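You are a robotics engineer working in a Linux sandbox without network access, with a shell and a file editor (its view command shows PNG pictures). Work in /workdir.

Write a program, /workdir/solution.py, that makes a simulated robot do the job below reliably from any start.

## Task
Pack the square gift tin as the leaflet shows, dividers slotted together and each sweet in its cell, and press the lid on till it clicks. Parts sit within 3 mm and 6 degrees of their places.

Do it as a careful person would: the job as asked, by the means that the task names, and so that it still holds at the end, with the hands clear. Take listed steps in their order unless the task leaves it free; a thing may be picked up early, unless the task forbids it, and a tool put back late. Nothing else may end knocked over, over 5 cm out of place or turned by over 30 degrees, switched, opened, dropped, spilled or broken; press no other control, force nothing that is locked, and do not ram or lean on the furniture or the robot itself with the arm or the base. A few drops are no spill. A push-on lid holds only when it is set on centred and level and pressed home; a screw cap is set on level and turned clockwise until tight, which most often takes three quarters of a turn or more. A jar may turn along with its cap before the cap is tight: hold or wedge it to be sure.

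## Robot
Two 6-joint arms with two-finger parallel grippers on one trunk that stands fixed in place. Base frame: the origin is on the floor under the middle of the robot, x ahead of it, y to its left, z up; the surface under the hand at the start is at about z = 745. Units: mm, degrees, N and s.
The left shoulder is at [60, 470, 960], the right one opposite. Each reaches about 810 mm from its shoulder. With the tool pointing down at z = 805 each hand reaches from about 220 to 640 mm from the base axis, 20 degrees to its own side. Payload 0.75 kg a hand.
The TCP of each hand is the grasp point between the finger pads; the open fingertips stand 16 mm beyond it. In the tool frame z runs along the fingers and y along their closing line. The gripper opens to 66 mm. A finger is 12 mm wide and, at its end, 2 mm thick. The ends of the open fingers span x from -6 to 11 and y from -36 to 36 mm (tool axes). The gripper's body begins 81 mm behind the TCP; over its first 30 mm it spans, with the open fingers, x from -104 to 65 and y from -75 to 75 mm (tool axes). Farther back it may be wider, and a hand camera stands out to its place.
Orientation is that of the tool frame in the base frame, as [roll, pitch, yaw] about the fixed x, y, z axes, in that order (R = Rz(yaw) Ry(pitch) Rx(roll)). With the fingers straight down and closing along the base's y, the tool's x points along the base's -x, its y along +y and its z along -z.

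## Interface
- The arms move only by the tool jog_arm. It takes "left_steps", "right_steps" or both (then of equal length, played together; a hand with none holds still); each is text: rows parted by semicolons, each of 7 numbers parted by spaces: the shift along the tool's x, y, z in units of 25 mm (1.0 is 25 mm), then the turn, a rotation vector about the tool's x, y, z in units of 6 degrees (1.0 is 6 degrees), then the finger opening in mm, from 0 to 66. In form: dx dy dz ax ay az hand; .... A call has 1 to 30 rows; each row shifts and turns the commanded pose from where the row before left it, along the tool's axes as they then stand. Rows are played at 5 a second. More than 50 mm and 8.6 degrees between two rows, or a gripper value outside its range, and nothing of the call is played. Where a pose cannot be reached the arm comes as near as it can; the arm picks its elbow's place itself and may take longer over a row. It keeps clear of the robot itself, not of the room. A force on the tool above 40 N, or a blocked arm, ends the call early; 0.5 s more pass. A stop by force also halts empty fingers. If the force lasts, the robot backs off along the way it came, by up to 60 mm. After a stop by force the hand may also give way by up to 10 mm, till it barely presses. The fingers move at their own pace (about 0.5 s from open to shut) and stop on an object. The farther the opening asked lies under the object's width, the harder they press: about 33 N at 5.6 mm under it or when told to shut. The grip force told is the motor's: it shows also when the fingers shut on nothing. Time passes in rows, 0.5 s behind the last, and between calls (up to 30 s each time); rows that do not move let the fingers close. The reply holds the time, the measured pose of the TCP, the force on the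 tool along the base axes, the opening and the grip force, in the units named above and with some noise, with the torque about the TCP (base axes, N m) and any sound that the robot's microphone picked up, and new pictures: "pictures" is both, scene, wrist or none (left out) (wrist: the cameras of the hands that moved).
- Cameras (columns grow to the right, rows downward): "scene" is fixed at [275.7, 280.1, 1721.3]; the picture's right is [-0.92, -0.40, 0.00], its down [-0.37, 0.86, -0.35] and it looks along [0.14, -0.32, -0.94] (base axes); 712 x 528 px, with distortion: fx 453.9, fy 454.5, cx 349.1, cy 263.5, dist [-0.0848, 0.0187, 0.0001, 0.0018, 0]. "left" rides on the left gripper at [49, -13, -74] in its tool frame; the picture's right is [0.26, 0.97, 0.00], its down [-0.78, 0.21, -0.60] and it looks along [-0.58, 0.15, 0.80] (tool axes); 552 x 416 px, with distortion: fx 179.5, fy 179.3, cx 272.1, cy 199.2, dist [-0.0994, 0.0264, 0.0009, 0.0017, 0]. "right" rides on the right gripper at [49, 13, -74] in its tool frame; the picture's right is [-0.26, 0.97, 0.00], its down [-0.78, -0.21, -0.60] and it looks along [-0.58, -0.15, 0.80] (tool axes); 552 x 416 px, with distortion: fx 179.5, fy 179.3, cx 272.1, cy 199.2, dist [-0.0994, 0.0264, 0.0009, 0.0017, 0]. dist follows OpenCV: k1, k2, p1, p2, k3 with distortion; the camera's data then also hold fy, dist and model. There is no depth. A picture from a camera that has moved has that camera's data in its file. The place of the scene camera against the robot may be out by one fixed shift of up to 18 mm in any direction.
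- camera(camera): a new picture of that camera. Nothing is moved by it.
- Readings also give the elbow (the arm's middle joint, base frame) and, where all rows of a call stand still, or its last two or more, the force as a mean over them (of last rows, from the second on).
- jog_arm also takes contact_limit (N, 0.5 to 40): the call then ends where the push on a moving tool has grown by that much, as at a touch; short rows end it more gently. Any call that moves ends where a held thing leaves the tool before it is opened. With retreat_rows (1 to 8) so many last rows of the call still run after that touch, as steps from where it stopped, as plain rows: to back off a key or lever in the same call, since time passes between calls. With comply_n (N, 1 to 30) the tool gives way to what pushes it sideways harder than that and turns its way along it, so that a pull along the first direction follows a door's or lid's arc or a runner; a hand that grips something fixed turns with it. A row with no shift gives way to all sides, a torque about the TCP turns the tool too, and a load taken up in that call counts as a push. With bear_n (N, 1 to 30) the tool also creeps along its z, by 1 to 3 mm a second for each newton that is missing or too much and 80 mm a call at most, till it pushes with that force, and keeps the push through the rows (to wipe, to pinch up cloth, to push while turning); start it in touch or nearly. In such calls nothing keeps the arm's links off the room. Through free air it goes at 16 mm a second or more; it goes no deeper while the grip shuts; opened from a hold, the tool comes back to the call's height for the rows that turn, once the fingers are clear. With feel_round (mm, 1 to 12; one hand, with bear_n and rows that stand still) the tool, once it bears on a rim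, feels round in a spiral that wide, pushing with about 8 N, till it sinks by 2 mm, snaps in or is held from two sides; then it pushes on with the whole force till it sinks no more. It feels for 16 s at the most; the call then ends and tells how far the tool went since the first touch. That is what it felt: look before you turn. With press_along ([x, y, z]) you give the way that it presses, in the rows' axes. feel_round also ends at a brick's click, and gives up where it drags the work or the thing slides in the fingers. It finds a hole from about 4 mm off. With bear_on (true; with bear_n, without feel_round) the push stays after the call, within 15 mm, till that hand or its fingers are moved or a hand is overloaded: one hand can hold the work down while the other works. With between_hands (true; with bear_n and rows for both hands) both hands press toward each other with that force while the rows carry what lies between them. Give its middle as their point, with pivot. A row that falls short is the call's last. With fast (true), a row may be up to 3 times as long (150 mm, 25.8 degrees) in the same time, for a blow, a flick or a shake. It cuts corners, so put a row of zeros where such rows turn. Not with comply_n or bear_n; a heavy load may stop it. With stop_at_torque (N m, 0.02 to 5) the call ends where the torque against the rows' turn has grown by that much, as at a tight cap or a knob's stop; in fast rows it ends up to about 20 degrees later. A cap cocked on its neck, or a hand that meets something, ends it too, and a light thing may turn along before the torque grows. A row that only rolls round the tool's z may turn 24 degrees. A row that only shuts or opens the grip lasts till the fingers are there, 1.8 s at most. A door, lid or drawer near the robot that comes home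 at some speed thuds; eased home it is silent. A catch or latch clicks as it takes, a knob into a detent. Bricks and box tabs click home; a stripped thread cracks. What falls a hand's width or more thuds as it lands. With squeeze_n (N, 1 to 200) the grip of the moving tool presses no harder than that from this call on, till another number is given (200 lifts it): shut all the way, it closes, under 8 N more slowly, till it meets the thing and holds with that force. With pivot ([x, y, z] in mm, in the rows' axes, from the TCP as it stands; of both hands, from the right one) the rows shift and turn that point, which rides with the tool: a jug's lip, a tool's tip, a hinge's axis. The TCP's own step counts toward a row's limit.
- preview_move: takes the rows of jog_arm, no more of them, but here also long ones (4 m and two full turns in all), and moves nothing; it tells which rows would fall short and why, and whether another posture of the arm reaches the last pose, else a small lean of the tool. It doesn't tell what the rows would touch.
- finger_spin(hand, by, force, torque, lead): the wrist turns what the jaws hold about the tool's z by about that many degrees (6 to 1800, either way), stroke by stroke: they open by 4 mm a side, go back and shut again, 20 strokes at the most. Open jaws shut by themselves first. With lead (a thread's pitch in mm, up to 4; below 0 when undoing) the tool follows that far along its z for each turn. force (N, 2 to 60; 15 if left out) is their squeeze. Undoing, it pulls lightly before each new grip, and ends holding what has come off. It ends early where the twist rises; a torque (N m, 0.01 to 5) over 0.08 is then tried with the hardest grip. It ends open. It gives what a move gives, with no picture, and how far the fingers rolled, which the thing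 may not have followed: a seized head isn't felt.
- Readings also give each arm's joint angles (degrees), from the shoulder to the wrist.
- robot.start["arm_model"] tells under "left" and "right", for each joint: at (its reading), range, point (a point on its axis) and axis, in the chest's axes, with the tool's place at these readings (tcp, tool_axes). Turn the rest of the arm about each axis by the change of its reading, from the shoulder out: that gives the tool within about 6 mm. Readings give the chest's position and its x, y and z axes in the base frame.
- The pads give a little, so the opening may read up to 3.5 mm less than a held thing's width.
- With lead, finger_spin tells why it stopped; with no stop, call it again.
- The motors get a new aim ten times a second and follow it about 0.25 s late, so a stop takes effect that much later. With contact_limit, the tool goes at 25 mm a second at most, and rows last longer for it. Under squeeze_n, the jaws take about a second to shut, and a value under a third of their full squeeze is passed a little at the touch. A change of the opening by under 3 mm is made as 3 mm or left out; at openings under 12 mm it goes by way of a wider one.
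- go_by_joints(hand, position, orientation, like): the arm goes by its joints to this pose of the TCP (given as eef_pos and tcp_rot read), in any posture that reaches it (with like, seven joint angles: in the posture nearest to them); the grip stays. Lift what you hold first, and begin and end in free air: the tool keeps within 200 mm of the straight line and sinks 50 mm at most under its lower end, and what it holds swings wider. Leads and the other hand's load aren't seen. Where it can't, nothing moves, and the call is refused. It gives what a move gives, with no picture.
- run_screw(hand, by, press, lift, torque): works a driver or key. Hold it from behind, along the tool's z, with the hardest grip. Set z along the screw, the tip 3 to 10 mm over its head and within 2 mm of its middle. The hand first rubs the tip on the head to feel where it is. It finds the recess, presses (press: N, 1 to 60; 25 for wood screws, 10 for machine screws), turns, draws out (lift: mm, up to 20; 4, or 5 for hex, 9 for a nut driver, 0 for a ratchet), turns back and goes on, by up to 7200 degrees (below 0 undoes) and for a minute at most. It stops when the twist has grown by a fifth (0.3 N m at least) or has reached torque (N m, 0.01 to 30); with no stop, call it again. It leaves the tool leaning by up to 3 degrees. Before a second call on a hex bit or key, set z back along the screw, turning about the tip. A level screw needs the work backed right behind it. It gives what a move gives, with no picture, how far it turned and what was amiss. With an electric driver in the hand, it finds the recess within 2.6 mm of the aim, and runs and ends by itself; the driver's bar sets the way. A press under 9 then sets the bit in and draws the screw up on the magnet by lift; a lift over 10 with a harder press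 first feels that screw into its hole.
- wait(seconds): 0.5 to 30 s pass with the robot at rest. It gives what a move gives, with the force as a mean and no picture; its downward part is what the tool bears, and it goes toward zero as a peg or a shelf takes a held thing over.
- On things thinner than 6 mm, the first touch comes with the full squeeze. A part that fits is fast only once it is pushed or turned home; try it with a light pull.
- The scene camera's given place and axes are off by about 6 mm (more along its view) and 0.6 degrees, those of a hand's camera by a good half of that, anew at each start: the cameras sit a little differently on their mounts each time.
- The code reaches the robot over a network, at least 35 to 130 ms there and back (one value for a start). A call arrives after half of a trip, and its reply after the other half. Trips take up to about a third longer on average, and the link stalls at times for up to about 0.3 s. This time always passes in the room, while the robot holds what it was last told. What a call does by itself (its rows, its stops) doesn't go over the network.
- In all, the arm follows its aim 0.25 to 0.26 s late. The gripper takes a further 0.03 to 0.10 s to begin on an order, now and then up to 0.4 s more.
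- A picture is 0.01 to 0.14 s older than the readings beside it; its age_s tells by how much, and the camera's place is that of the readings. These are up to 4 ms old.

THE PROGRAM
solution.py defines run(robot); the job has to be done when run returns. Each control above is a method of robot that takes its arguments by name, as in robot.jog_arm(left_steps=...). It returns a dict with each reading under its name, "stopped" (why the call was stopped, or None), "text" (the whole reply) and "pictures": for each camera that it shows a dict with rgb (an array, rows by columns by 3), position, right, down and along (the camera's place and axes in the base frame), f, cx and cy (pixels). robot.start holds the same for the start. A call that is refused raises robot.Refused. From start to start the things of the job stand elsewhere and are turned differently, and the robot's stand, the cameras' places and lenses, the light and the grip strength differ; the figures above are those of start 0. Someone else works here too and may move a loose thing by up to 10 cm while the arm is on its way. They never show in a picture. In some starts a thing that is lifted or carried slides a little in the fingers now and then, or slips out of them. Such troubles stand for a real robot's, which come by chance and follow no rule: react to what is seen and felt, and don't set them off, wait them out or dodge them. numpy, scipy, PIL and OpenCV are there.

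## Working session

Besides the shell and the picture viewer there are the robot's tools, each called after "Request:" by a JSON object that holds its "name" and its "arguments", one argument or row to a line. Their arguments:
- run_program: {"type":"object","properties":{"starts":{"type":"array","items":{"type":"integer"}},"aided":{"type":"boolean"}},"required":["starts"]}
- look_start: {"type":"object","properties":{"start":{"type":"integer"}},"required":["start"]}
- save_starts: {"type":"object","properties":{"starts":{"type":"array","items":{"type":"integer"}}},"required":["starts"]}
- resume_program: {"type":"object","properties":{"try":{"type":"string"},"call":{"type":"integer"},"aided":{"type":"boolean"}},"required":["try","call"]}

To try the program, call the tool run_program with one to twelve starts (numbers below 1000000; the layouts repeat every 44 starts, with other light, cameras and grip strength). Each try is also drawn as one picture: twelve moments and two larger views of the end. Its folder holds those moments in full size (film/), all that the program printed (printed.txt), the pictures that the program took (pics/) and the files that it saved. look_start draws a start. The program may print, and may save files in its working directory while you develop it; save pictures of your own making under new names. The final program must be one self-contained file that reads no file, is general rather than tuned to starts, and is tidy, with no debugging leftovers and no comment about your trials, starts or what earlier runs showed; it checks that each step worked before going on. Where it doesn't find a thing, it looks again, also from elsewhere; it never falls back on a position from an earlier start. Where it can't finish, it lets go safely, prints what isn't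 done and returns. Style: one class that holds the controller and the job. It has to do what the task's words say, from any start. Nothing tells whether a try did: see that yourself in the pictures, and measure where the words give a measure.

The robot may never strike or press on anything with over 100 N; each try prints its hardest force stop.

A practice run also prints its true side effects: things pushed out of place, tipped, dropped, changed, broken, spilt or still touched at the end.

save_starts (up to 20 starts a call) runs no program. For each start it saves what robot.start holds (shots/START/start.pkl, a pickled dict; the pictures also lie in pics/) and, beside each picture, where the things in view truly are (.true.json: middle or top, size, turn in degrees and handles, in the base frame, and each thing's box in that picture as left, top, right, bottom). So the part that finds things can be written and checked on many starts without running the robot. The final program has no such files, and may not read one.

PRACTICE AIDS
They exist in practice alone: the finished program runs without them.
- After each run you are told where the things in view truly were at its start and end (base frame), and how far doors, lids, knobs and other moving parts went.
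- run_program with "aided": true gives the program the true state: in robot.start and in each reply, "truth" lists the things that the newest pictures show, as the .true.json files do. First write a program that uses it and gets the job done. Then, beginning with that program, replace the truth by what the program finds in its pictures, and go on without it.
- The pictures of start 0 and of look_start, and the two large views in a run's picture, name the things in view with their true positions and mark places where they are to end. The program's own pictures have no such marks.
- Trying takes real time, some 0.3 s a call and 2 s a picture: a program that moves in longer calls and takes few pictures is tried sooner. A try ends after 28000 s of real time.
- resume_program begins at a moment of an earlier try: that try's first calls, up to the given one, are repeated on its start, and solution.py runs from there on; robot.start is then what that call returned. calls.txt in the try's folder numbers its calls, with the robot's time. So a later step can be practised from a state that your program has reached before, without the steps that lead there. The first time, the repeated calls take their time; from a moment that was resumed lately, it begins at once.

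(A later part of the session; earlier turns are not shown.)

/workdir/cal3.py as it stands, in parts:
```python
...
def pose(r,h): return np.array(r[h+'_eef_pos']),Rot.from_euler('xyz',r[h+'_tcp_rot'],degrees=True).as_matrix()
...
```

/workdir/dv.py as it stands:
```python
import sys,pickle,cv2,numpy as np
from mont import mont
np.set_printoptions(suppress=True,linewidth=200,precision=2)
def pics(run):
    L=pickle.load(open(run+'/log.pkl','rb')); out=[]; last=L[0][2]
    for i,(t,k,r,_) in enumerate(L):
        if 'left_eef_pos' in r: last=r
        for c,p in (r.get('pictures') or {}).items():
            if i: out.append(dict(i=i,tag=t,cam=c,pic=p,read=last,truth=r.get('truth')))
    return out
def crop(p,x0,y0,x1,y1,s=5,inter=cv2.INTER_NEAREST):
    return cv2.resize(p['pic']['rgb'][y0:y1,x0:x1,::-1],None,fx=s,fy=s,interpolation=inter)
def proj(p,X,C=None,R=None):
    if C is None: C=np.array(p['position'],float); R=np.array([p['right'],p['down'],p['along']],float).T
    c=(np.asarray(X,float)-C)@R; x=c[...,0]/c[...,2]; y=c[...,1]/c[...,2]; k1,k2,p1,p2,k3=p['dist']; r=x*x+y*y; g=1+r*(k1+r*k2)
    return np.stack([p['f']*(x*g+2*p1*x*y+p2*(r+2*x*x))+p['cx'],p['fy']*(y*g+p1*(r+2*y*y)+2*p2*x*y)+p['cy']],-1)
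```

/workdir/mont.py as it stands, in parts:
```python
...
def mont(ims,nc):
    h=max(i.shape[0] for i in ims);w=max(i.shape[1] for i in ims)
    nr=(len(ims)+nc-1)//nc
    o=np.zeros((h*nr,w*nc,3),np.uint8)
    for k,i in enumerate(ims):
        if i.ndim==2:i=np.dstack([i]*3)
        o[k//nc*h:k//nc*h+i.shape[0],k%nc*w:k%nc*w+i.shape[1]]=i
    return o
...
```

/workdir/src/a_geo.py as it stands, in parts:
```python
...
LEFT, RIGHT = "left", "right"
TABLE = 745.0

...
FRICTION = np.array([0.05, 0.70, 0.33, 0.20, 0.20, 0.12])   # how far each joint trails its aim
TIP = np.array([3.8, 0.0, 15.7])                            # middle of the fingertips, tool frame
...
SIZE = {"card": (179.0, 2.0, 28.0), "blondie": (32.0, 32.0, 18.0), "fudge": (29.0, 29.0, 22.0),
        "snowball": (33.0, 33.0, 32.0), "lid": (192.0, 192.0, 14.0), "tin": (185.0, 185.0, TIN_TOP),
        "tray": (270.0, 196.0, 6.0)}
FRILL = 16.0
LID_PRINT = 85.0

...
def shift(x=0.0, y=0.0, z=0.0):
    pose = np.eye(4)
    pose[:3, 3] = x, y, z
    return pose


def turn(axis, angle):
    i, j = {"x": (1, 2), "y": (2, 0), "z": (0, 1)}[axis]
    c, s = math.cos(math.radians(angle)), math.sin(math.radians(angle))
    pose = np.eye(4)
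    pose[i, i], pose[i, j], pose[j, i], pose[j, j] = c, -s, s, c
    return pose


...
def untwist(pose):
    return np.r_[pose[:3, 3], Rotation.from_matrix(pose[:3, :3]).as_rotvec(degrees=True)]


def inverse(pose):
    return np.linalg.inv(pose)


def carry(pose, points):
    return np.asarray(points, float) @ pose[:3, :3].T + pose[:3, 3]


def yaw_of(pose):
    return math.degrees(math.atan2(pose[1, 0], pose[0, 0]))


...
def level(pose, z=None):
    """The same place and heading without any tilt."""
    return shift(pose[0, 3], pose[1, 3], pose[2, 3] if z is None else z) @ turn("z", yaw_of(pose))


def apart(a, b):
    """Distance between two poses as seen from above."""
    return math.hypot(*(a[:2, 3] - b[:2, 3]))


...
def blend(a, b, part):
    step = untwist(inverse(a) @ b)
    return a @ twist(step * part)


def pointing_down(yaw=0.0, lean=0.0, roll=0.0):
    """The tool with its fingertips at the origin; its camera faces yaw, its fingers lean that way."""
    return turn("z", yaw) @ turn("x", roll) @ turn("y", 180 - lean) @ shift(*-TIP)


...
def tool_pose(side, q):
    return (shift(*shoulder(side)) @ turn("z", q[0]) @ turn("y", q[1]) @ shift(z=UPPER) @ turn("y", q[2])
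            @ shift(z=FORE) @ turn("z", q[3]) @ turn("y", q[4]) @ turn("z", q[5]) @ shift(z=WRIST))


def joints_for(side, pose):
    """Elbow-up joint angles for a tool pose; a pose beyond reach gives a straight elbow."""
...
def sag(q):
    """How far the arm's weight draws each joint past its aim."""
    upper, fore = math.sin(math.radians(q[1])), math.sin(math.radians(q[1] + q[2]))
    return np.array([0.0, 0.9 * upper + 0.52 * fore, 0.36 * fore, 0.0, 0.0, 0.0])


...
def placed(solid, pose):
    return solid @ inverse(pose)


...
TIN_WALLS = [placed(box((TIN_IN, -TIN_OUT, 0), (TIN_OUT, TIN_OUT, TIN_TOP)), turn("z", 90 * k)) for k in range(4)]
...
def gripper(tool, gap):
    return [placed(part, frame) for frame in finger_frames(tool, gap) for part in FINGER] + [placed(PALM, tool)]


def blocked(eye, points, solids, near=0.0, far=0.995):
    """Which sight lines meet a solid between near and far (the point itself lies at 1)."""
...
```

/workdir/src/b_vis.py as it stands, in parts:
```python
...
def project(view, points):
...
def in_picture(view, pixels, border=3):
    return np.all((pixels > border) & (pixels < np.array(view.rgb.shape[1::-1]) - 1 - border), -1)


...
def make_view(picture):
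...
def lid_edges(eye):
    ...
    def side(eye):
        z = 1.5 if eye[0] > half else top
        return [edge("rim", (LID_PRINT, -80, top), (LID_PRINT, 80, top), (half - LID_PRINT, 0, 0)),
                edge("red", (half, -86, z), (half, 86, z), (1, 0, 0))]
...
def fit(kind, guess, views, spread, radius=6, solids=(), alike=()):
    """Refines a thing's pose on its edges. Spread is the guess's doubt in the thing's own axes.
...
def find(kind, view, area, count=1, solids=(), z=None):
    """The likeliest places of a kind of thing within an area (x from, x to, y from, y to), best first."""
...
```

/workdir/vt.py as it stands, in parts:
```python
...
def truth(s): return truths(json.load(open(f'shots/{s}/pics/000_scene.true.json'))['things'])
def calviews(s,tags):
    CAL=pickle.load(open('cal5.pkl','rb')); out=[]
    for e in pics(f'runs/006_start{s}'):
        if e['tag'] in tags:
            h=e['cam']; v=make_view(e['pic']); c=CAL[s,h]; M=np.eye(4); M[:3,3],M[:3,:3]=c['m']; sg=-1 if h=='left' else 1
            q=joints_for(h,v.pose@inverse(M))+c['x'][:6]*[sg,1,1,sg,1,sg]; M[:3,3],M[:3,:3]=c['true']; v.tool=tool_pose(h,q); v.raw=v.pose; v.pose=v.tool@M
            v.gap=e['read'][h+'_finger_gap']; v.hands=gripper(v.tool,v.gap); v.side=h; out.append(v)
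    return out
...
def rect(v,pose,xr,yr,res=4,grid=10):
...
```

View /workdir/v/a.png

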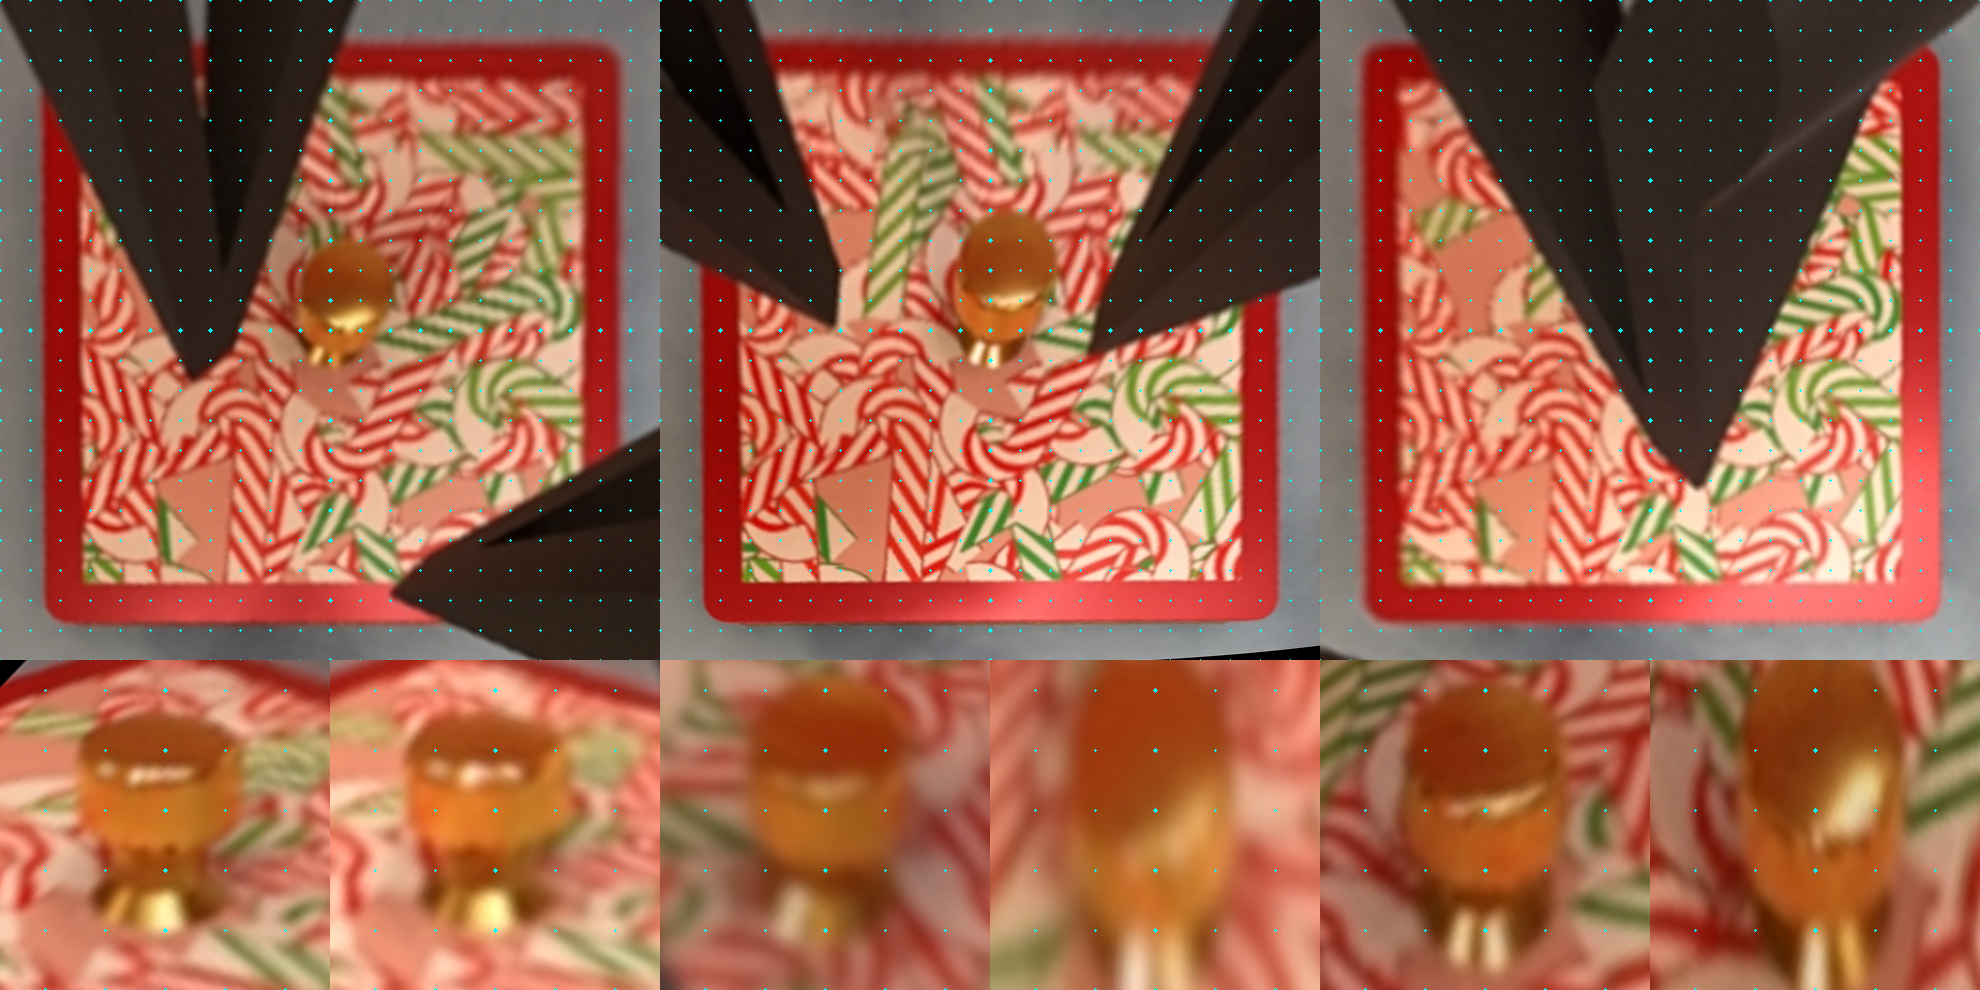

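```bash
cd /workdir && sed -i 's/z = 1.5 if eye\[0\] > half else top/z = LID_BEAD if eye[0] > half else top/' src/b_vis.py && sed -i 's/^LID_PRINT = 85.0/LID_PRINT, LID_BEAD = 83.6, 2.5/; s/"lid": (192.0, 192.0, 14.0)/"lid": (192.0, 192.0, 16.0)/' src/a_geo.py && cat > t2.py <<'E'
from vt import *
import vt
D=[]
for s in(31,16,4):
    T=truth(s); V=calviews(s,('lid','rack')); V=[v for v in V if v.side=='left' and np.linalg.norm(v.pose[:3,3]-T['lid'][0][:3,3])<300]
    D.append((T['lid'][0],V))
for half,top,pr,be in [(96,16,83.6,2.5),(96,16,83.2,2.5),(96,16,84,2.5),(96.4,16,84,2.5),(95.6,16,83.6,2.5),(96.4,16,83.6,2.5),(96,16,83.6,1),(96,16,83.6,4),(96,17,83.6,2.5),(96,15,83.6,2.5)]:
    SIZE['lid']=(2*half,2*half,top); vt.LID_PRINT=pr; vt.LID_BEAD=be
    F=[fit('lid',p,V,[4,4,2,.5,.5,2],4) for p,V in D]; print(half,top,pr,be,[untwist(inverse(d[0])@f.pose)[:3] for d,f in zip(D,F)],[round(f.share,2) for f in F],sum(np.trace(f.information[:3,:3]) for f in F).round())
s=31; T=truth(s); ims=[]
V=calviews(s,('tin','stair')); f=fit('tin',T['tin'][0],V[::4],[4,4,2,.5,.5,2],6); print(untwist(inverse(T['tin'][0])@f.pose),f.share)
def best(V,pose,pts,n,solids=()):
    c=[]
    for v in V:
        K=carry(pose,pts); e=carry(inverse(pose),v.pose[:3,3])
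        if in_picture(v,project(v,K),5).all() and not blocked(v.pose[:3,3],K,[*v.hands,*solids]).any():
            c.append((abs(cv2.contourArea(project(v,K).astype(np.float32))),v))
    c.sort(key=lambda x:-x[0]); return [x[1] for x in c[:n]]
W=[placed(w,f.pose) for w in TIN_WALLS]
for k in(0,180):
    P=f.pose@turn('z',k)@shift(x=87)@turn('z',-90)@turn('x',90)
    ims+=[rect(v,P,(-50,50),(0,56),6) for v in best(V,P,[(-35,8,0),(35,8,0),(35,40,0),(-35,40,0)],2,W)]
ims=ims[:3]
V=calviews(s,('rack',))
for j in(0,1,3):
    c=fit('card',level(T['card'][j]),V,[3,3,.5,.1,.1,3],4); P=c.pose@turn('x',90)
    ims+=[rect(v,P,(-50,50),(-10,46),6) for v in best(V,P,[(-35,8,0),(35,8,0),(35,28,0),(-35,28,0)],1)]
a=mont(ims,3)
R=shift(*np.mean([p[:3,3] for p in T['card']],0))@turn('z',yaw_of(T['card'][0]))
ims=[rect(v,R@shift(z=4),(-100,100),(-100,100),3) for v in best(V,R,[(-35,-35,0),(35,-35,0),(35,35,0),(-35,35,0)],1)]
V=calviews(s,('tray',)); S=[p for k in('fudge','snowball','blondie') for p in T[k]]
R=shift(*np.mean([p[:3,3] for p in S],0))@turn('z',yaw_of(T['fudge'][1])+90); print(carry(inverse(R),[p[:3,3] for p in S])[:,:2].round().tolist())
ims+=[rect(v,R@shift(z=2),(-150,150),(-150,150),2) for v in best(V,R,[(-35,-35,0),(35,-35,0),(35,35,0),(-35,35,0)],9)[-2:]]
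cv2.imwrite('v/a.png',np.vstack([a,mont(ims,3)]))
E
python t2.py
```

```text
96 16 83.6 2.5 [array([-0.47,  0.18,  0.98]), array([3.53, 1.69, 2.71]), array([1.42, 0.95, 2.07])] [0.87, 0.84, 0.78] 5223.0
96 16 83.2 2.5 [array([-0.5 ,  0.01,  1.14]), array([3.8 , 1.79, 2.92]), array([1.39, 0.93, 2.21])] [0.89, 0.83, 0.79] 5392.0
96 16 84 2.5 [array([-0.46,  0.28,  0.89]), array([3.31, 1.6 , 2.52]), array([1.41, 0.93, 1.93])] [0.83, 0.85, 0.75] 4753.0
96.4 16 84 2.5 [array([-0.44,  0.56,  0.4 ]), array([3.28, 1.43, 2.06]), array([1.64, 1.23, 1.49])] [0.85, 0.84, 0.78] 5134.0
95.6 16 83.6 2.5 [array([-0.55, -0.11,  1.41]), array([3.55, 1.87, 3.18]), array([1.2 , 0.64, 2.47])] [0.84, 0.85, 0.76] 4632.0
96.4 16 83.6 2.5 [array([-0.42,  0.37,  0.55]), array([3.54, 1.54, 2.25]), array([1.61, 1.22, 1.62])] [0.89, 0.84, 0.79] 5311.0
96 16 83.6 1 [array([-0.46,  0.24,  1.01]), array([3.52, 1.67, 2.72]), array([1.46, 1.05, 2.13])] [0.86, 0.84, 0.79] 5214.0
96 16 83.6 4 [array([-0.45,  0.14,  0.99]), array([3.53, 1.72, 2.71]), array([1.41, 0.92, 2.04])] [0.83, 0.84, 0.76] 5097.0
96 17 83.6 2.5 [array([-0.47,  0.22,  0.  ]), array([3.52, 1.68, 1.72]), array([1.46, 1.03, 1.12])] [0.87, 0.84, 0.79] 5254.0
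96 15 83.6 2.5 [array([-0.45,  0.14,  1.97]), array([3.53, 1.71, 3.71]), array([1.4 , 0.9 , 3.03])] [0.85, 0.84, 0.77] 5113.0
[ 0.61  0.19  0.11 -0.2  -0.24  0.58] 0.7277564292048477
[[-90.0, 60.0], [-25.0, -32.0], [38.0, 60.0], [38.0, -59.0], [-90.0, -0.0], [-26.0, 31.0], [39.0, -0.0], [102.0, -32.0], [-89.0, -60.0], [103.0, 32.0]]
```

View /workdir/v/a.png

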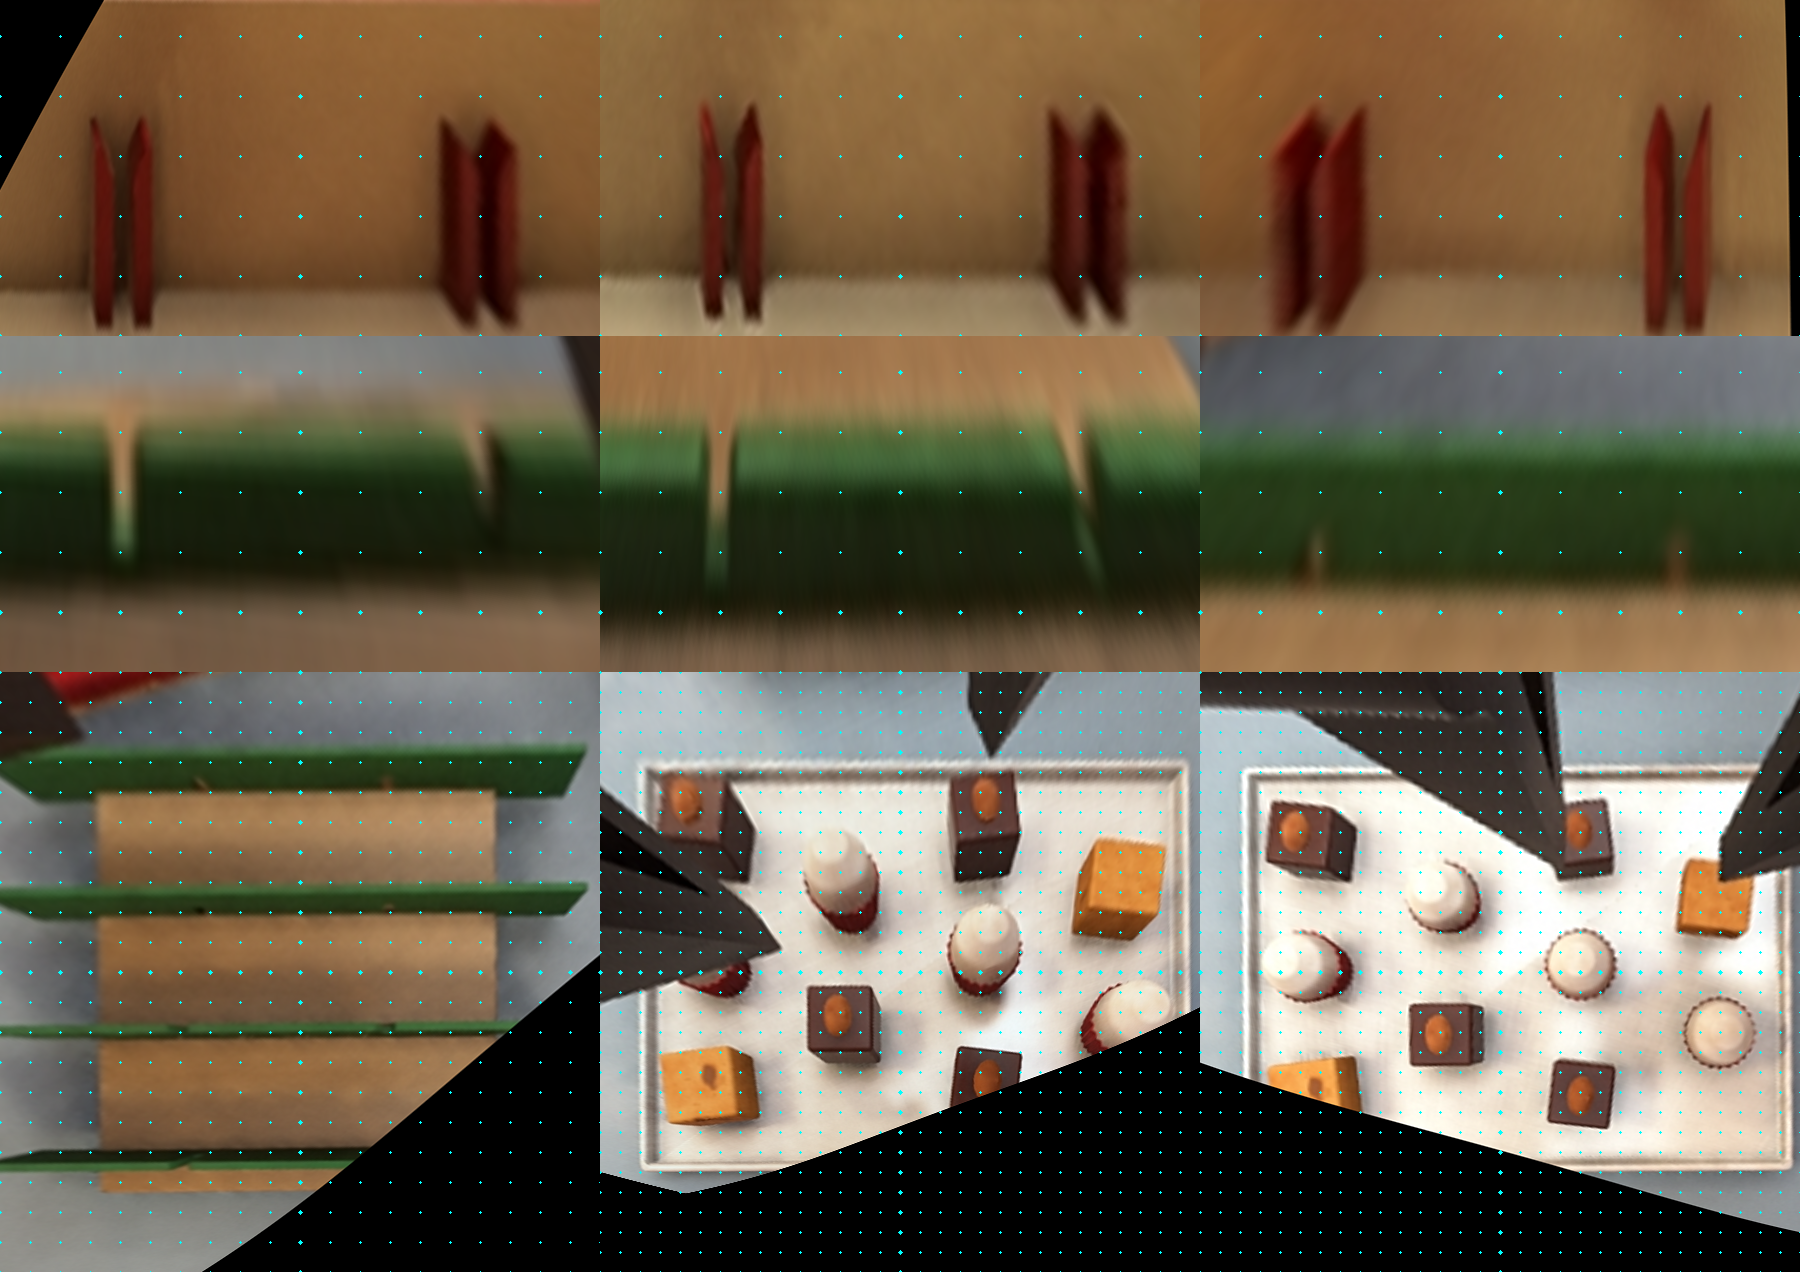

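```bash
cd /workdir && sed -i 's/^LID_PRINT, LID_BEAD = .*/LID_PRINT, LID_BEAD = 83.4, 2.5/; s/"lid": (192.0, 192.0, 16.0)/"lid": (192.6, 192.6, 17.0)/; s/"tray": (270.0, 196.0, 6.0)/"tray": (272.0, 202.0, 8.0)/' src/a_geo.py && cat > t3.py <<'E'
from vt import *
import os
ims=[]
for s in range(32):
    if not os.path.exists(f'shots/{s}/pics/000_scene.true.json'): continue
    T=truth(s); d=pickle.load(open(f'shots/{s}/start.pkl','rb')); v=make_view(d['pictures']['scene']); o=[]
    S=[p for k in('fudge','snowball','blondie') for p in T.get(k,[])]; T['tray']=[shift(*np.mean([p[:3,3] for p in S],0))]
    t=time.time()
    for k,area,n in(('tin',(330,700,-230,230),2),('lid',(430,850,0,600),2),('tray',(350,700,-520,-80),2),('card',(230,620,100,530),5)):
        P=find(k,v,area,n); o.append(k+' '+' '.join('%.2f/%.0f'%(sc,min(apart(p,q) for q in T.get(k,[np.eye(4)]))) for sc,p in P))
    print(s,' | '.join(o),'%.1fs'%(time.time()-t))
E
python t3.py
```

```text
0 tin 0.26/9 0.18/276 | lid 0.92/7 0.20/178 | tray 0.42/11 0.36/208 | card 0.41/7 0.28/8 0.18/9 0.16/149 0.16/149 11.9s
2 tin 0.23/4 0.08/325 | lid 0.93/4 0.19/180 | tray 0.39/61 0.39/120 | card 0.87/4 0.86/4 0.75/4 0.69/4 0.16/150 11.8s
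3 tin 0.21/8 0.15/154 | lid 1.00/2 0.20/179 | tray 0.51/239 0.44/138 | card 0.38/3 0.25/4 0.20/5 0.17/118 0.16/5 11.7s
4 tin 0.28/11 0.19/191 | lid 0.94/21 0.19/164 | tray 0.52/16 0.23/245 | card 0.80/17 0.74/15 0.53/17 0.45/24 0.18/257 12.2s
5 tin 0.17/7 0.08/328 | lid 1.00/14 0.18/169 | tray 0.46/238 0.39/141 | card 0.79/10 0.75/12 0.61/13 0.54/12 0.17/162 11.6s
7 tin 0.27/13 0.15/203 | lid 0.97/14 0.19/188 | tray 0.52/244 0.51/162 | card 0.60/9 0.45/6 0.30/9 0.22/7 0.16/161 11.7s
8 tin 0.30/14 0.12/200 | lid 0.96/23 0.24/178 | tray 0.56/198 0.55/148 | card 0.15/20 0.10/141 0.06/64 0.06/133 0.06/146 12.2s
9 tin 0.27/3 0.18/296 | lid 0.92/4 0.18/182 | tray 0.43/292 0.34/127 | card 0.68/2 0.56/3 0.36/329 0.33/5 0.23/330 12.4s
10 tin 0.47/5 0.11/181 | lid 0.98/6 0.21/189 | tray 0.57/166 0.45/179 | card 0.82/7 0.64/9 0.63/6 0.46/53 0.26/163 10.8s
12 tin 0.30/13 0.06/197 | lid 0.98/8 0.19/201 | tray 0.45/107 0.34/123 | card 0.46/7 0.43/10 0.31/11 0.22/9 0.13/144 10.7s
13 tin 0.62/8 0.08/219 | lid 0.90/10 0.32/315 | tray 0.49/135 0.36/99 | card 0.99/8 0.99/8 0.99/9 0.99/9 0.17/145 11.3s
14 tin 0.47/38 0.13/187 | lid 0.83/33 0.33/366 | tray 0.38/95 0.36/234 | card 1.00/28 1.00/27 1.00/26 1.00/25 0.22/122 11.8s
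16 tin 0.09/151 0.07/238 | lid 0.38/41 0.22/228 | tray 0.45/243 0.39/126 | card 0.97/26 0.97/29 0.95/24 0.94/24 0.26/114 9.9s
17 tin 0.55/4 0.08/292 | lid 0.88/6 0.29/316 | tray 0.43/8 0.34/233 | card 1.00/8 0.99/7 0.99/7 0.99/8 0.26/139 10.9s
21 tin 0.52/2 0.01/348 | lid 1.03/5 0.19/177 | tray 0.49/126 0.42/144 | card 0.67/2 0.57/3 0.38/2 0.28/3 0.13/150 11.5s
22 tin 0.20/11 0.20/285 | lid 0.98/16 0.20/188 | tray 0.49/240 0.46/218 | card 0.16/183 0.14/198 0.14/231 0.13/216 0.13/15 12.3s
23 tin 0.27/8 0.04/227 | lid 1.01/6 0.18/186 | tray 0.51/221 0.41/119 | card 0.27/7 0.18/285 0.16/289 0.16/258 0.15/282 12.2s
24 tin 0.24/7 0.06/215 | lid 0.95/6 0.22/180 | tray 0.49/161 0.45/206 | card 0.78/5 0.68/4 0.52/3 0.42/2 0.17/225 12.0s
25 tin 0.24/12 0.17/260 | lid 0.97/18 0.19/177 | tray 0.47/156 0.45/120 | card 0.51/26 0.40/28 0.30/14 0.20/265 0.19/59 11.7s
27 tin 0.22/23 0.11/287 | lid 0.73/36 0.20/153 | tray 0.51/104 0.47/179 | card 0.89/25 0.75/32 0.72/24 0.62/46 0.22/246 11.5s
28 tin 0.24/1 0.12/230 | lid 1.01/5 0.18/181 | tray 0.48/219 0.42/161 | card 0.56/1 0.41/0 0.28/1 0.27/155 0.21/3 12.0s
29 tin 0.56/26 0.10/207 | lid 0.88/21 0.28/418 | tray 0.53/166 0.48/70 | card 0.93/13 0.85/17 0.74/20 0.66/17 0.23/135 14.6s
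30 tin 0.31/14 0.09/200 | lid 0.85/14 0.21/190 | tray 0.63/27 0.28/210 | card 0.62/12 0.51/28 0.23/52 0.18/247 0.17/18 13.6s
31 tin 0.42/16 0.15/221 | lid 0.95/16 0.22/179 | tray 0.44/191 0.35/106 | card 0.32/15 0.24/16 0.20/15 0.18/262 0.18/258 12.8s
```

```bash
cd /workdir && cat > src/d_ctl.py <<'E'

class TinPacker:
    """Drives both arms, keeps track of the things on the table and does the job."""

    def __init__(self, robot):
        self.robot, self.reply = robot, robot.start
        self.arms = {}
        for side in (LEFT, RIGHT):
            read = self.read(side)
            mount = inverse(read) @ make_view(robot.camera(camera=side)["pictures"][side]).pose
            self.arms[side] = SimpleNamespace(aim=read, goal=read, lost_aim=True, opening=self.gap(side), squeeze=200,
                                              trim=np.zeros(6), offset=np.zeros(6), given_mount=mount, mount=mount)
        self.sightings = []
        self.tin = self.lid = None
        self.loose = []
        self.packed = []
        self.heard = ""

    # ------------------------------------------------------------------------------ the arms

    def read(self, side):
        pose = shift(*self.reply[side + "_eef_pos"])
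        pose[:3, :3] = Rotation.from_euler("xyz", self.reply[side + "_tcp_rot"], degrees=True).as_matrix()
        return pose

    def gap(self, side):
        return float(self.reply[side + "_finger_gap"])

    def joints(self, side):
        return joints_for(side, self.read(side)) + self.arms[side].offset

    def tool(self, side):
        """Where the tool truly is, as far as the calibration knows."""
        return tool_pose(side, self.joints(side))

    def command(self, side, q, lead=0.0):
        """The pose to ask for so that the arm comes to rest at the true joint angles q."""
        arm = self.arms[side]
        return tool_pose(side, q - arm.offset - sag(q) + arm.trim + lead)

    def jump(self, side, pose):
        """Goes to a pose in free air by an absolute order, after which the arm's aim is known."""
        arm = self.arms[side]
        aim = self.command(side, joints_for(side, pose))
        angles = Rotation.from_matrix(aim[:3, :3]).as_euler("xyz", degrees=True)
        self.reply = self.robot.go_by_joints(hand=side, position=aim[:3, 3].tolist(), orientation=angles.tolist())
        arm.aim, arm.goal, arm.lost_aim = aim, pose, False

    def play(self, side, aims, **options):
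        """Plays commanded poses as rows; raises if the robot ends the call early."""
        arm = self.arms[side]
        for first in range(0, len(aims), 30):
            rows = []
            for aim in aims[first:first + 30]:
                step = untwist(inverse(arm.aim) @ aim) / (25, 25, 25, 6, 6, 6)
                rows.append(" ".join(f"{value:.5f}" for value in (*step, arm.opening)))
                arm.aim = aim
            self.reply = self.robot.jog_arm(**{side + "_steps": "; ".join(rows)}, **options)
            self.heard += self.reply["text"]
            reason = self.reply["stopped"] or next((key for key in self.reply if "out of reach" in key), None)
            if reason:
                arm.aim, arm.goal, arm.lost_aim = self.command(side, self.joints(side)), self.tool(side), True
                raise RuntimeError(f"the {side} arm stopped: {reason}")

    def move(self, side, pose, step=20.0, straight=True, learn=0.3):
        """Moves the fingertips along a line (or by the joints, at an even height), leading the friction."""
        arm = self.arms[side]
        start, end = self.joints(side), joints_for(side, pose)
        first, last = carry(self.tool(side), TIP), carry(pose, TIP)
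        for count in itertools.count(1):
            path = [tool_pose(side, q) for q in np.linspace(start, end, count + 1)]
            path = [shift(*(tip - carry(way, TIP)) * (straight, straight, 1)) @ way
                    for way, tip in zip(path, np.linspace(first, last, count + 1))]
            steps = np.array([untwist(inverse(a) @ b) for a, b in zip(path, path[1:])]).reshape(-1, 2, 3)
            if np.all(np.linalg.norm(steps, axis=2) < (step, min(6.0, step / 3))) or count > 150:
                break
        path = [joints_for(side, way) for way in path]
        aims, lead = [], np.zeros(6)
        for before, q in zip(path, path[1:]):
            lead = np.clip(lead + 5 * (q - before), -FRICTION, FRICTION)
            aims.append(self.command(side, q, lead))
        slack = np.linalg.norm(untwist(inverse(arm.aim) @ aims[0]).reshape(2, 3), axis=1)
        parts = math.ceil(max(slack / (48, 8.4)))
        aims = [blend(arm.aim, aims[0], k / parts) for k in range(1, parts)] + aims
        self.play(side, aims + [aims[-1]] * 2 + [self.command(side, end)])
        arm.goal = pose
        arm.trim = np.clip(arm.trim + learn * np.clip(end - self.joints(side), -1, 1), -2, 2)

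    def miss(self, side):
        """How far the fingertips are from their goal, along the base axes."""
        return carry(self.tool(side), TIP) - carry(self.arms[side].goal, TIP)

    def settle(self, side, pose, within=1.0, step=20.0):
        """Moves to a pose and corrects until the fingertips are there."""
        for _ in range(6):
            self.move(side, pose, step)
            if np.linalg.norm(self.miss(side) * (1, 1, 0.7)) < within:
                return

    def travel(self, side, pose, height=CLEAR, step=36.0):
        """Goes to a pose over everything on the table, the fingertips at least at that height."""
        here = self.tool(side)
        rise, drop = (height - carry(end, TIP)[2] for end in (here, pose))
        if rise > 5:
            self.move(side, shift(z=rise) @ here)
        if self.arms[side].lost_aim:
            self.jump(side, self.tool(side))
        self.move(side, shift(z=drop if drop > 5 else 0) @ pose, step, straight=False)
        if drop > 5:
            self.move(side, pose)

    def set_fingers(self, side, opening, squeeze=200):
        arm = self.arms[side]
        arm.opening = float(np.clip(opening, 0, 66))
        self.play(side, [arm.aim] * (3 if squeeze == 200 else 6), squeeze_n=squeeze)

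    def look(self, camera):
        """A new picture, placed by the calibration and with the hands marked as things in the way."""
        view = make_view(self.robot.camera(camera=camera)["pictures"][camera])
        if camera in self.arms:
            arm = self.arms[camera]
            view.side, view.joints = camera, joints_for(camera, view.pose @ inverse(arm.given_mount))
            view.pose = tool_pose(camera, view.joints + arm.offset) @ arm.mount
            view.tool = view.pose @ inverse(arm.mount)
        view.hands = [solid for side in self.arms for solid in gripper(self.tool(side), self.gap(side))]
        return view
E
cat > src/z_dev.py <<'E'


# ---- dev harness
import pickle, time, traceback, os
np.set_printoptions(suppress=True, linewidth=200, precision=2)
LOG = open("log.txt", "w")
def log(*a):
    print(*a, file=LOG, flush=True)
class Spy:
    def __init__(s, r): s.r = r; s.start = r.start; s.Refused = r.Refused; s.n = 0; s.truth = r.start.get("truth")
    def __getattr__(s, name):
        def f(**k):
            s.n += 1
            r = getattr(s.r, name)(**k)
            if r.get("truth"): s.truth = r["truth"]
            extra = {a: b for a, b in r.items() if a not in s.start and a != "truth" and name != "camera" and "mean" not in a}
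            if extra or r.get("stopped"): log("   #%d" % s.n, name, str(extra)[:300], r.get("stopped") or "")
            return r
        return f
class Dev(TinPacker):
    views = []
    def look(s, camera):
        v = super().look(camera)
        d = dict(vars(v)); d["rgb"] = v.rgb.astype(np.uint8); d["truth"] = s.robot.truth; d["call"] = s.robot.n
        d["tag"] = "/".join(f.name for f in traceback.extract_stack()[-4:-1]); d["gap"] = s.gap(camera) if v.side else 0; d["fits"] = v.fits = []
        v.number = len(s.views); s.views.append(d); return v
    def move(s, side, pose, *a, **k):
        super().move(side, pose, *a, **k)
        log("      #%d move" % s.robot.n, side[0], carry(pose, TIP).round(1), "miss", s.miss(side).round(1), "trim", s.arms[side].trim, "F", s.reply[side + "_wrist_force"], "gap", s.gap(side))
    def set_fingers(s, side, *a, **k):
        super().set_fingers(side, *a, **k); log("      #%d fingers" % s.robot.n, side[0], a, k, s.gap(side), s.reply[side + "_grip_force"])
_fit = fit
def fit(kind, guess, views, *a, **k):
    r = _fit(kind, guess, views, *a, **k)
    log("    fit", kind, [v.number for v in views], "at", r.pose[:3, 3].round(1), "%.1f" % yaw_of(r.pose), "d", untwist(inverse(guess) @ r.pose).round(1), "n %d %.2f" % (r.count, r.share))
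    for v in views: v.fits.append((kind, inverse(v.pose) @ r.pose, inverse(v.pose) @ guess))
    return r
def run(robot):
    t = time.time(); job = Dev(Spy(robot))
    try: main(job)
    except Exception: traceback.print_exc(); log(traceback.format_exc())
    finally:
        pickle.dump(job.views, open("views.pkl", "wb"))
        print("calls", job.robot.n, "sim %.0f real %.0f" % (job.reply["time"], time.time() - t))
def main(job): job.run()
E
cat > exp/e5.py <<'E'
def main(j):
    for side,sg in((LEFT,1),(RIGHT,-1)):
        j.jump(side,shift(380,sg*480,1020)@pointing_down(-sg*60,5)); j.set_fingers(side,30); j.look(side); j.set_fingers(side,0)
    j.look('scene')
    for side,sg in((LEFT,1),(RIGHT,-1)):
        home=j.arms[side].goal
        for x,y,lean in((520,420,5),(500,240,8),(450,70,15)):
            j.travel(side,shift(x,sg*y,1020)@pointing_down(-sg*80,lean)); j.look(side)
        j.travel(side,home)
E
sed -i 's/^TABLE = 745.0/TABLE = 745.0\nCLEAR = TABLE + 100.0                                       # fingertips this high pass over everything/' src/a_geo.py
cat > build.sh <<'E'
#!/bin/bash
# build.sh final | build.sh dev [exp/file.py]
cd /workdir
if [ "$1" = final ]; then cat src/[a-y]_*.py > solution.py; else cat src/[a-z]_*.py $2 > solution.py; fi
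python -m py_compile solution.py && wc -l solution.py
E
chmod +x build.sh; ./build.sh dev exp/e5.py; df -h /workdir | tail -1
```

```text
666 solution.py
/dev/vda        252G  1.9G   80G   3% /
```

Request:
{"name": "run_program", "arguments": {
  "starts": [1,6,11,15,18,19,20,26,2,13,27,30],
  "aided": false
}}

```text
start 1: the program ran to its end; ended at 33 s after 25 calls; force stops 0; side effects: none; picture: runs/008_start1/film.png
truly, at the start (base frame, mm): 
truly, at the end (base frame, mm): 
calls 25 sim 33 real 25

start 6: the program ran to its end; ended at 35 s after 25 calls; force stops 0; side effects: none; picture: runs/008_start6/film.png
truly, at the start (base frame, mm): 
truly, at the end (base frame, mm): 
calls 25 sim 35 real 25

start 11: the program ran to its end; ended at 35 s after 25 calls; force stops 0; side effects: none; picture: runs/008_start11/film.png
truly, at the start (base frame, mm): 
truly, at the end (base frame, mm): 
calls 25 sim 34 real 26

start 15: the program ran to its end; ended at 32 s after 25 calls; force stops 0; side effects: none; picture: runs/008_start15/film.png
truly, at the start (base frame, mm): 
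truly, at the end (base frame, mm): 
calls 25 sim 32 real 24

start 18: the program ran to its end; ended at 33 s after 25 calls; force stops 0; side effects: none; picture: runs/008_start18/film.png
truly, at the start (base frame, mm): 
truly, at the end (base frame, mm): 
calls 25 sim 33 real 25

start 19: the program ran to its end; ended at 34 s after 25 calls; force stops 0; side effects: none; picture: runs/008_start19/film.png
truly, at the start (base frame, mm): 
truly, at the end (base frame, mm): 
calls 25 sim 34 real 24

start 20: the program ran to its end; ended at 33 s after 25 calls; force stops 0; side effects: none; picture: runs/008_start20/film.png
truly, at the start (base frame, mm): 
truly, at the end (base frame, mm): 
calls 25 sim 32 real 24

start 26: the program ran to its end; ended at 32 s after 25 calls; force stops 0; side effects: none; picture: runs/008_start26/film.png
truly, at the start (base frame, mm): 
truly, at the end (base frame, mm): 
calls 25 sim 32 real 24

start 2: the program ran to its end; ended at 32 s after 25 calls; force stops 0; side effects: none; picture: runs/008_start2/film.png
truly, at the start (base frame, mm): square gift tin middle [470.0, 125.0, 772.0], turned -92.0 degrees; card divider middle [346.0, 359.0, 767.0], turned -106.0 degrees; card divider middle [384.0, 347.0, 767.0], turned -106.0 degrees; card divider middle [423.0, 336.0, 767.0], turned -106.0 degrees; card divider middle [461.0, 325.0, 767.0], turned -106.0 degrees; pecan fudge square middle [331.0, -105.0, 762.0], turned -78.0 degrees; pecan fudge square middle [421.0, -172.0, 762.0], turned -71.0 degrees; pecan fudge square middle [452.0, -64.0, 762.0], turned -64.0 degrees; pecan fudge square middle [490.0, -178.0, 762.0], turned -78.0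 degrees; snowball cookie middle [350.0, -162.0, 765.0], turned -71.0 degrees; snowball cookie middle [400.0, -111.0, 765.0], turned -64.0 degrees; snowball cookie middle [471.0, -121.0, 765.0], turned -78.0 degrees; snowball cookie middle [542.0, -131.0, 765.0], turned -71.0 degrees; blondie square middle [369.0, -219.0, 758.0], turned -64.0 degrees; blondie square middle [521.0, -70.0, 758.0], turned -78.0 degrees; square tin lid middle [698.0, 428.0, 767.0], turned -160.0 degrees
truly, at the end (base frame, mm): square gift tin middle [470.0, 125.0, 772.0], turned -92.0 degrees; card divider middle [346.0, 359.0, 767.0], turned -106.0 degrees; card divider middle [384.0, 347.0, 767.0], turned -106.0 degrees; card divider middle [423.0, 336.0, 767.0], turned -106.0 degrees; card divider middle [461.0, 325.0, 767.0], turned -106.0 degrees; pecan fudge square middle [331.0, -105.0, 762.0], turned -78.0 degrees; pecan fudge square middle [421.0, -172.0, 762.0], turned -71.0 degrees; pecan fudge square middle [452.0, -64.0, 762.0], turned -64.0 degrees; pecan fudge square middle [490.0, -178.0, 762.0], turned -78.0 degrees; snowball cookie middle [350.0, -162.0, 765.0], turned -71.0 degrees; snowball cookie middle [400.0, -111.0, 765.0], turned -64.0 degrees; snowball cookie middle [471.0, -121.0, 765.0], turned -78.0 degrees; snowball cookie middle [542.0, -131.0, 765.0], turned -71.0 degrees; blondie square middle [369.0, -219.0, 758.0], turned -64.0 degrees; blondie square middle [521.0, -70.0, 758.0], turned -78.0 degrees; square tin lid middle [698.0, 428.0, 767.0], turned -160.0 degrees
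calls 25 sim 32 real 26

start 13: the program ran to its end; ended at 34 s after 25 calls; force stops 0; side effects: none; picture: runs/008_start13/film.png
truly, at the start (base frame, mm): square gift tin middle [405.0, 129.0, 772.0], turned -32.0 degrees; card divider middle [287.0, 413.0, 767.0], turned -96.0 degrees; card divider middle [327.0, 409.0, 767.0], turned -96.0 degrees; card divider middle [366.0, 405.0, 767.0], turned -96.0 degrees; card divider middle [406.0, 400.0, 767.0], turned -96.0 degrees; pecan fudge square middle [380.0, -76.0, 762.0], turned -120.0 degrees; pecan fudge square middle [404.0, -185.0, 762.0], turned -113.0 degrees; pecan fudge square middle [498.0, -125.0, 762.0], turned -106.0 degrees; pecan fudge square middle [452.0, -236.0, 762.0], turned -120.0 degrees; snowball cookie middle [357.0, -131.0, 765.0], turned -113.0 degrees; snowball cookie middle [428.0, -126.0, 765.0], turned -106.0 degrees; snowball cookie middle [475.0, -180.0, 765.0], turned -120.0 degrees; snowball cookie middle [522.0, -234.0, 765.0], turned -113.0 degrees; blondie square middle [334.0, -186.0, 758.0], turned -106.0 degrees; blondie square middle [546.0, -175.0, 758.0], turned -120.0 degrees; square tin lid middle [564.0, 390.0, 767.0], turned -83.0 degrees
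truly, at the end (base frame, mm): square gift tin middle [405.0, 129.0, 772.0], turned -32.0 degrees; card divider middle [287.0, 413.0, 767.0], turned -96.0 degrees; card divider middle [327.0, 409.0, 767.0], turned -96.0 degrees; card divider middle [366.0, 405.0, 767.0], turned -96.0 degrees; card divider middle [406.0, 400.0, 767.0], turned -96.0 degrees; pecan fudge square middle [380.0, -76.0, 762.0], turned -120.0 degrees; pecan fudge square middle [404.0, -185.0, 762.0], turned -113.0 degrees; pecan fudge square middle [498.0, -125.0, 762.0], turned -106.0 degrees; pecan fudge square middle [452.0, -236.0, 762.0], turned -120.0 degrees; snowball cookie middle [357.0, -131.0, 765.0], turned -113.0 degrees; snowball cookie middle [428.0, -126.0, 765.0], turned -106.0 degrees; snowball cookie middle [475.0, -180.0, 765.0], turned -120.0 degrees; snowball cookie middle [522.0, -234.0, 765.0], turned -113.0 degrees; blondie square middle [334.0, -186.0, 758.0], turned -106.0 degrees; blondie square middle [546.0, -175.0, 758.0], turned -120.0 degrees; square tin lid middle [564.0, 390.0, 767.0], turned -83.0 degrees
calls 25 sim 34 real 26

start 27: the program ran to its end; ended at 32 s after 25 calls; force stops 0; side effects: none; picture: runs/008_start27/film.png
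truly, at the start (base frame, mm): square gift tin middle [582.0, -52.0, 772.0], turned -153.0 degrees; card divider middle [365.0, 239.0, 767.0], turned -88.0 degrees; card divider middle [405.0, 241.0, 767.0], turned -88.0 degrees; card divider middle [445.0, 242.0, 767.0], turned -88.0 degrees; card divider middle [485.0, 243.0, 767.0], turned -88.0 degrees; pecan fudge square middle [381.0, -239.0, 762.0], turned -106.0 degrees; pecan fudge square middle [429.0, -340.0, 762.0], turned -99.0 degrees; pecan fudge square middle [507.0, -259.0, 762.0], turned -92.0 degrees; pecan fudge square middle [488.0, -378.0, 762.0], turned -106.0 degrees; snowball cookie middle [371.0, -298.0, 765.0], turned -99.0 degrees; snowball cookie middle [439.0, -277.0, 765.0], turned -92.0 degrees; snowball cookie middle [498.0, -318.0, 765.0], turned -106.0 degrees; snowball cookie middle [556.0, -360.0, 765.0], turned -99.0 degrees; blondie square middle [362.0, -358.0, 758.0], turned -92.0 degrees; blondie square middle [566.0, -297.0, 758.0], turned -106.0 degrees; square tin lid middle [647.0, 265.0, 767.0], turned -88.0 degrees
truly, at the end (base frame, mm): square gift tin middle [582.0, -52.0, 772.0], turned -153.0 degrees; card divider middle [365.0, 239.0, 767.0], turned -88.0 degrees; card divider middle [405.0, 241.0, 767.0], turned -88.0 degrees; card divider middle [445.0, 242.0, 767.0], turned -88.0 degrees; card divider middle [485.0, 243.0, 767.0], turned -88.0 degrees; pecan fudge square middle [381.0, -239.0, 762.0], turned -106.0 degrees; pecan fudge square middle [429.0, -340.0, 762.0], turned -99.0 degrees; pecan fudge square middle [507.0, -259.0, 762.0], turned -92.0 degrees; pecan fudge square middle [488.0, -378.0, 762.0], turned -106.0 degrees; snowball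 cookie middle [371.0, -298.0, 765.0], turned -99.0 degrees; snowball cookie middle [439.0, -277.0, 765.0], turned -92.0 degrees; blondie square middle [362.0, -358.0, 758.0], turned -92.0 degrees; square tin lid middle [647.0, 265.0, 767.0], turned -88.0 degrees; green gumdrop middle [412.0, 506.0, 770.0], turned -90.0 degrees; red gumdrop middle [472.0, 506.0, 770.0], turned -90.0 degrees; lollipop middle [532.0, 512.0, 781.0], turned -90.0 degrees
calls 25 sim 32 real 25

start 30: the program ran to its end; ended at 33 s after 25 calls; force stops 0; side effects: none; picture: runs/008_start30/film.png
truly, at the start (base frame, mm): square gift tin middle [540.0, -2.0, 772.0], turned 168.0 degrees; card divider middle [344.0, 253.0, 767.0], turned -82.0 degrees; card divider middle [383.0, 258.0, 767.0], turned -82.0 degrees; card divider middle [423.0, 264.0, 767.0], turned -82.0 degrees; card divider middle [463.0, 270.0, 767.0], turned -82.0 degrees; pecan fudge square middle [391.0, -256.0, 762.0], turned -82.0 degrees; pecan fudge square middle [476.0, -328.0, 762.0], turned -75.0 degrees; pecan fudge square middle [514.0, -223.0, 762.0], turned -68.0 degrees; pecan fudge square middle [546.0, -339.0, 762.0], turned -82.0 degrees; snowball cookie middle [406.0, -314.0, 765.0], turned -75.0 degrees; snowball cookie middle [460.0, -266.0, 765.0], turned -68.0 degrees; snowball cookie middle [530.0, -281.0, 765.0], turned -82.0 degrees; snowball cookie middle [600.0, -295.0, 765.0], turned -75.0 degrees; blondie square middle [422.0, -372.0, 758.0], turned -68.0 degrees; blondie square middle [583.0, -233.0, 758.0], turned -82.0 degrees; square tin lid middle [596.0, 265.0, 767.0], turned -90.0 degrees
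truly, at the end (base frame, mm): square gift tin middle [540.0, -2.0, 772.0], turned 168.0 degrees; card divider middle [344.0, 253.0, 767.0], turned -82.0 degrees; card divider middle [383.0, 258.0, 767.0], turned -82.0 degrees; card divider middle [423.0, 264.0, 767.0], turned -82.0 degrees; card divider middle [463.0, 270.0, 767.0], turned -82.0 degrees; pecan fudge square middle [391.0, -256.0, 762.0], turned -82.0 degrees; pecan fudge square middle [476.0, -328.0, 762.0], turned -75.0 degrees; pecan fudge square middle [514.0, -223.0, 762.0], turned -68.0 degrees; pecan fudge square middle [546.0, -339.0, 762.0], turned -82.0 degrees; snowball cookie middle [406.0, -314.0, 765.0], turned -75.0 degrees; snowball cookie middle [460.0, -266.0, 765.0], turned -68.0 degrees; snowball cookie middle [530.0, -281.0, 765.0], turned -82.0 degrees; snowball cookie middle [600.0, -295.0, 765.0], turned -75.0 degrees; blondie square middle [422.0, -372.0, 758.0], turned -68.0 degrees; blondie square middle [583.0, -233.0, 758.0], turned -82.0 degrees; square tin lid middle [596.0, 265.0, 767.0], turned -90.0 degrees
calls 25 sim 33 real 24
```

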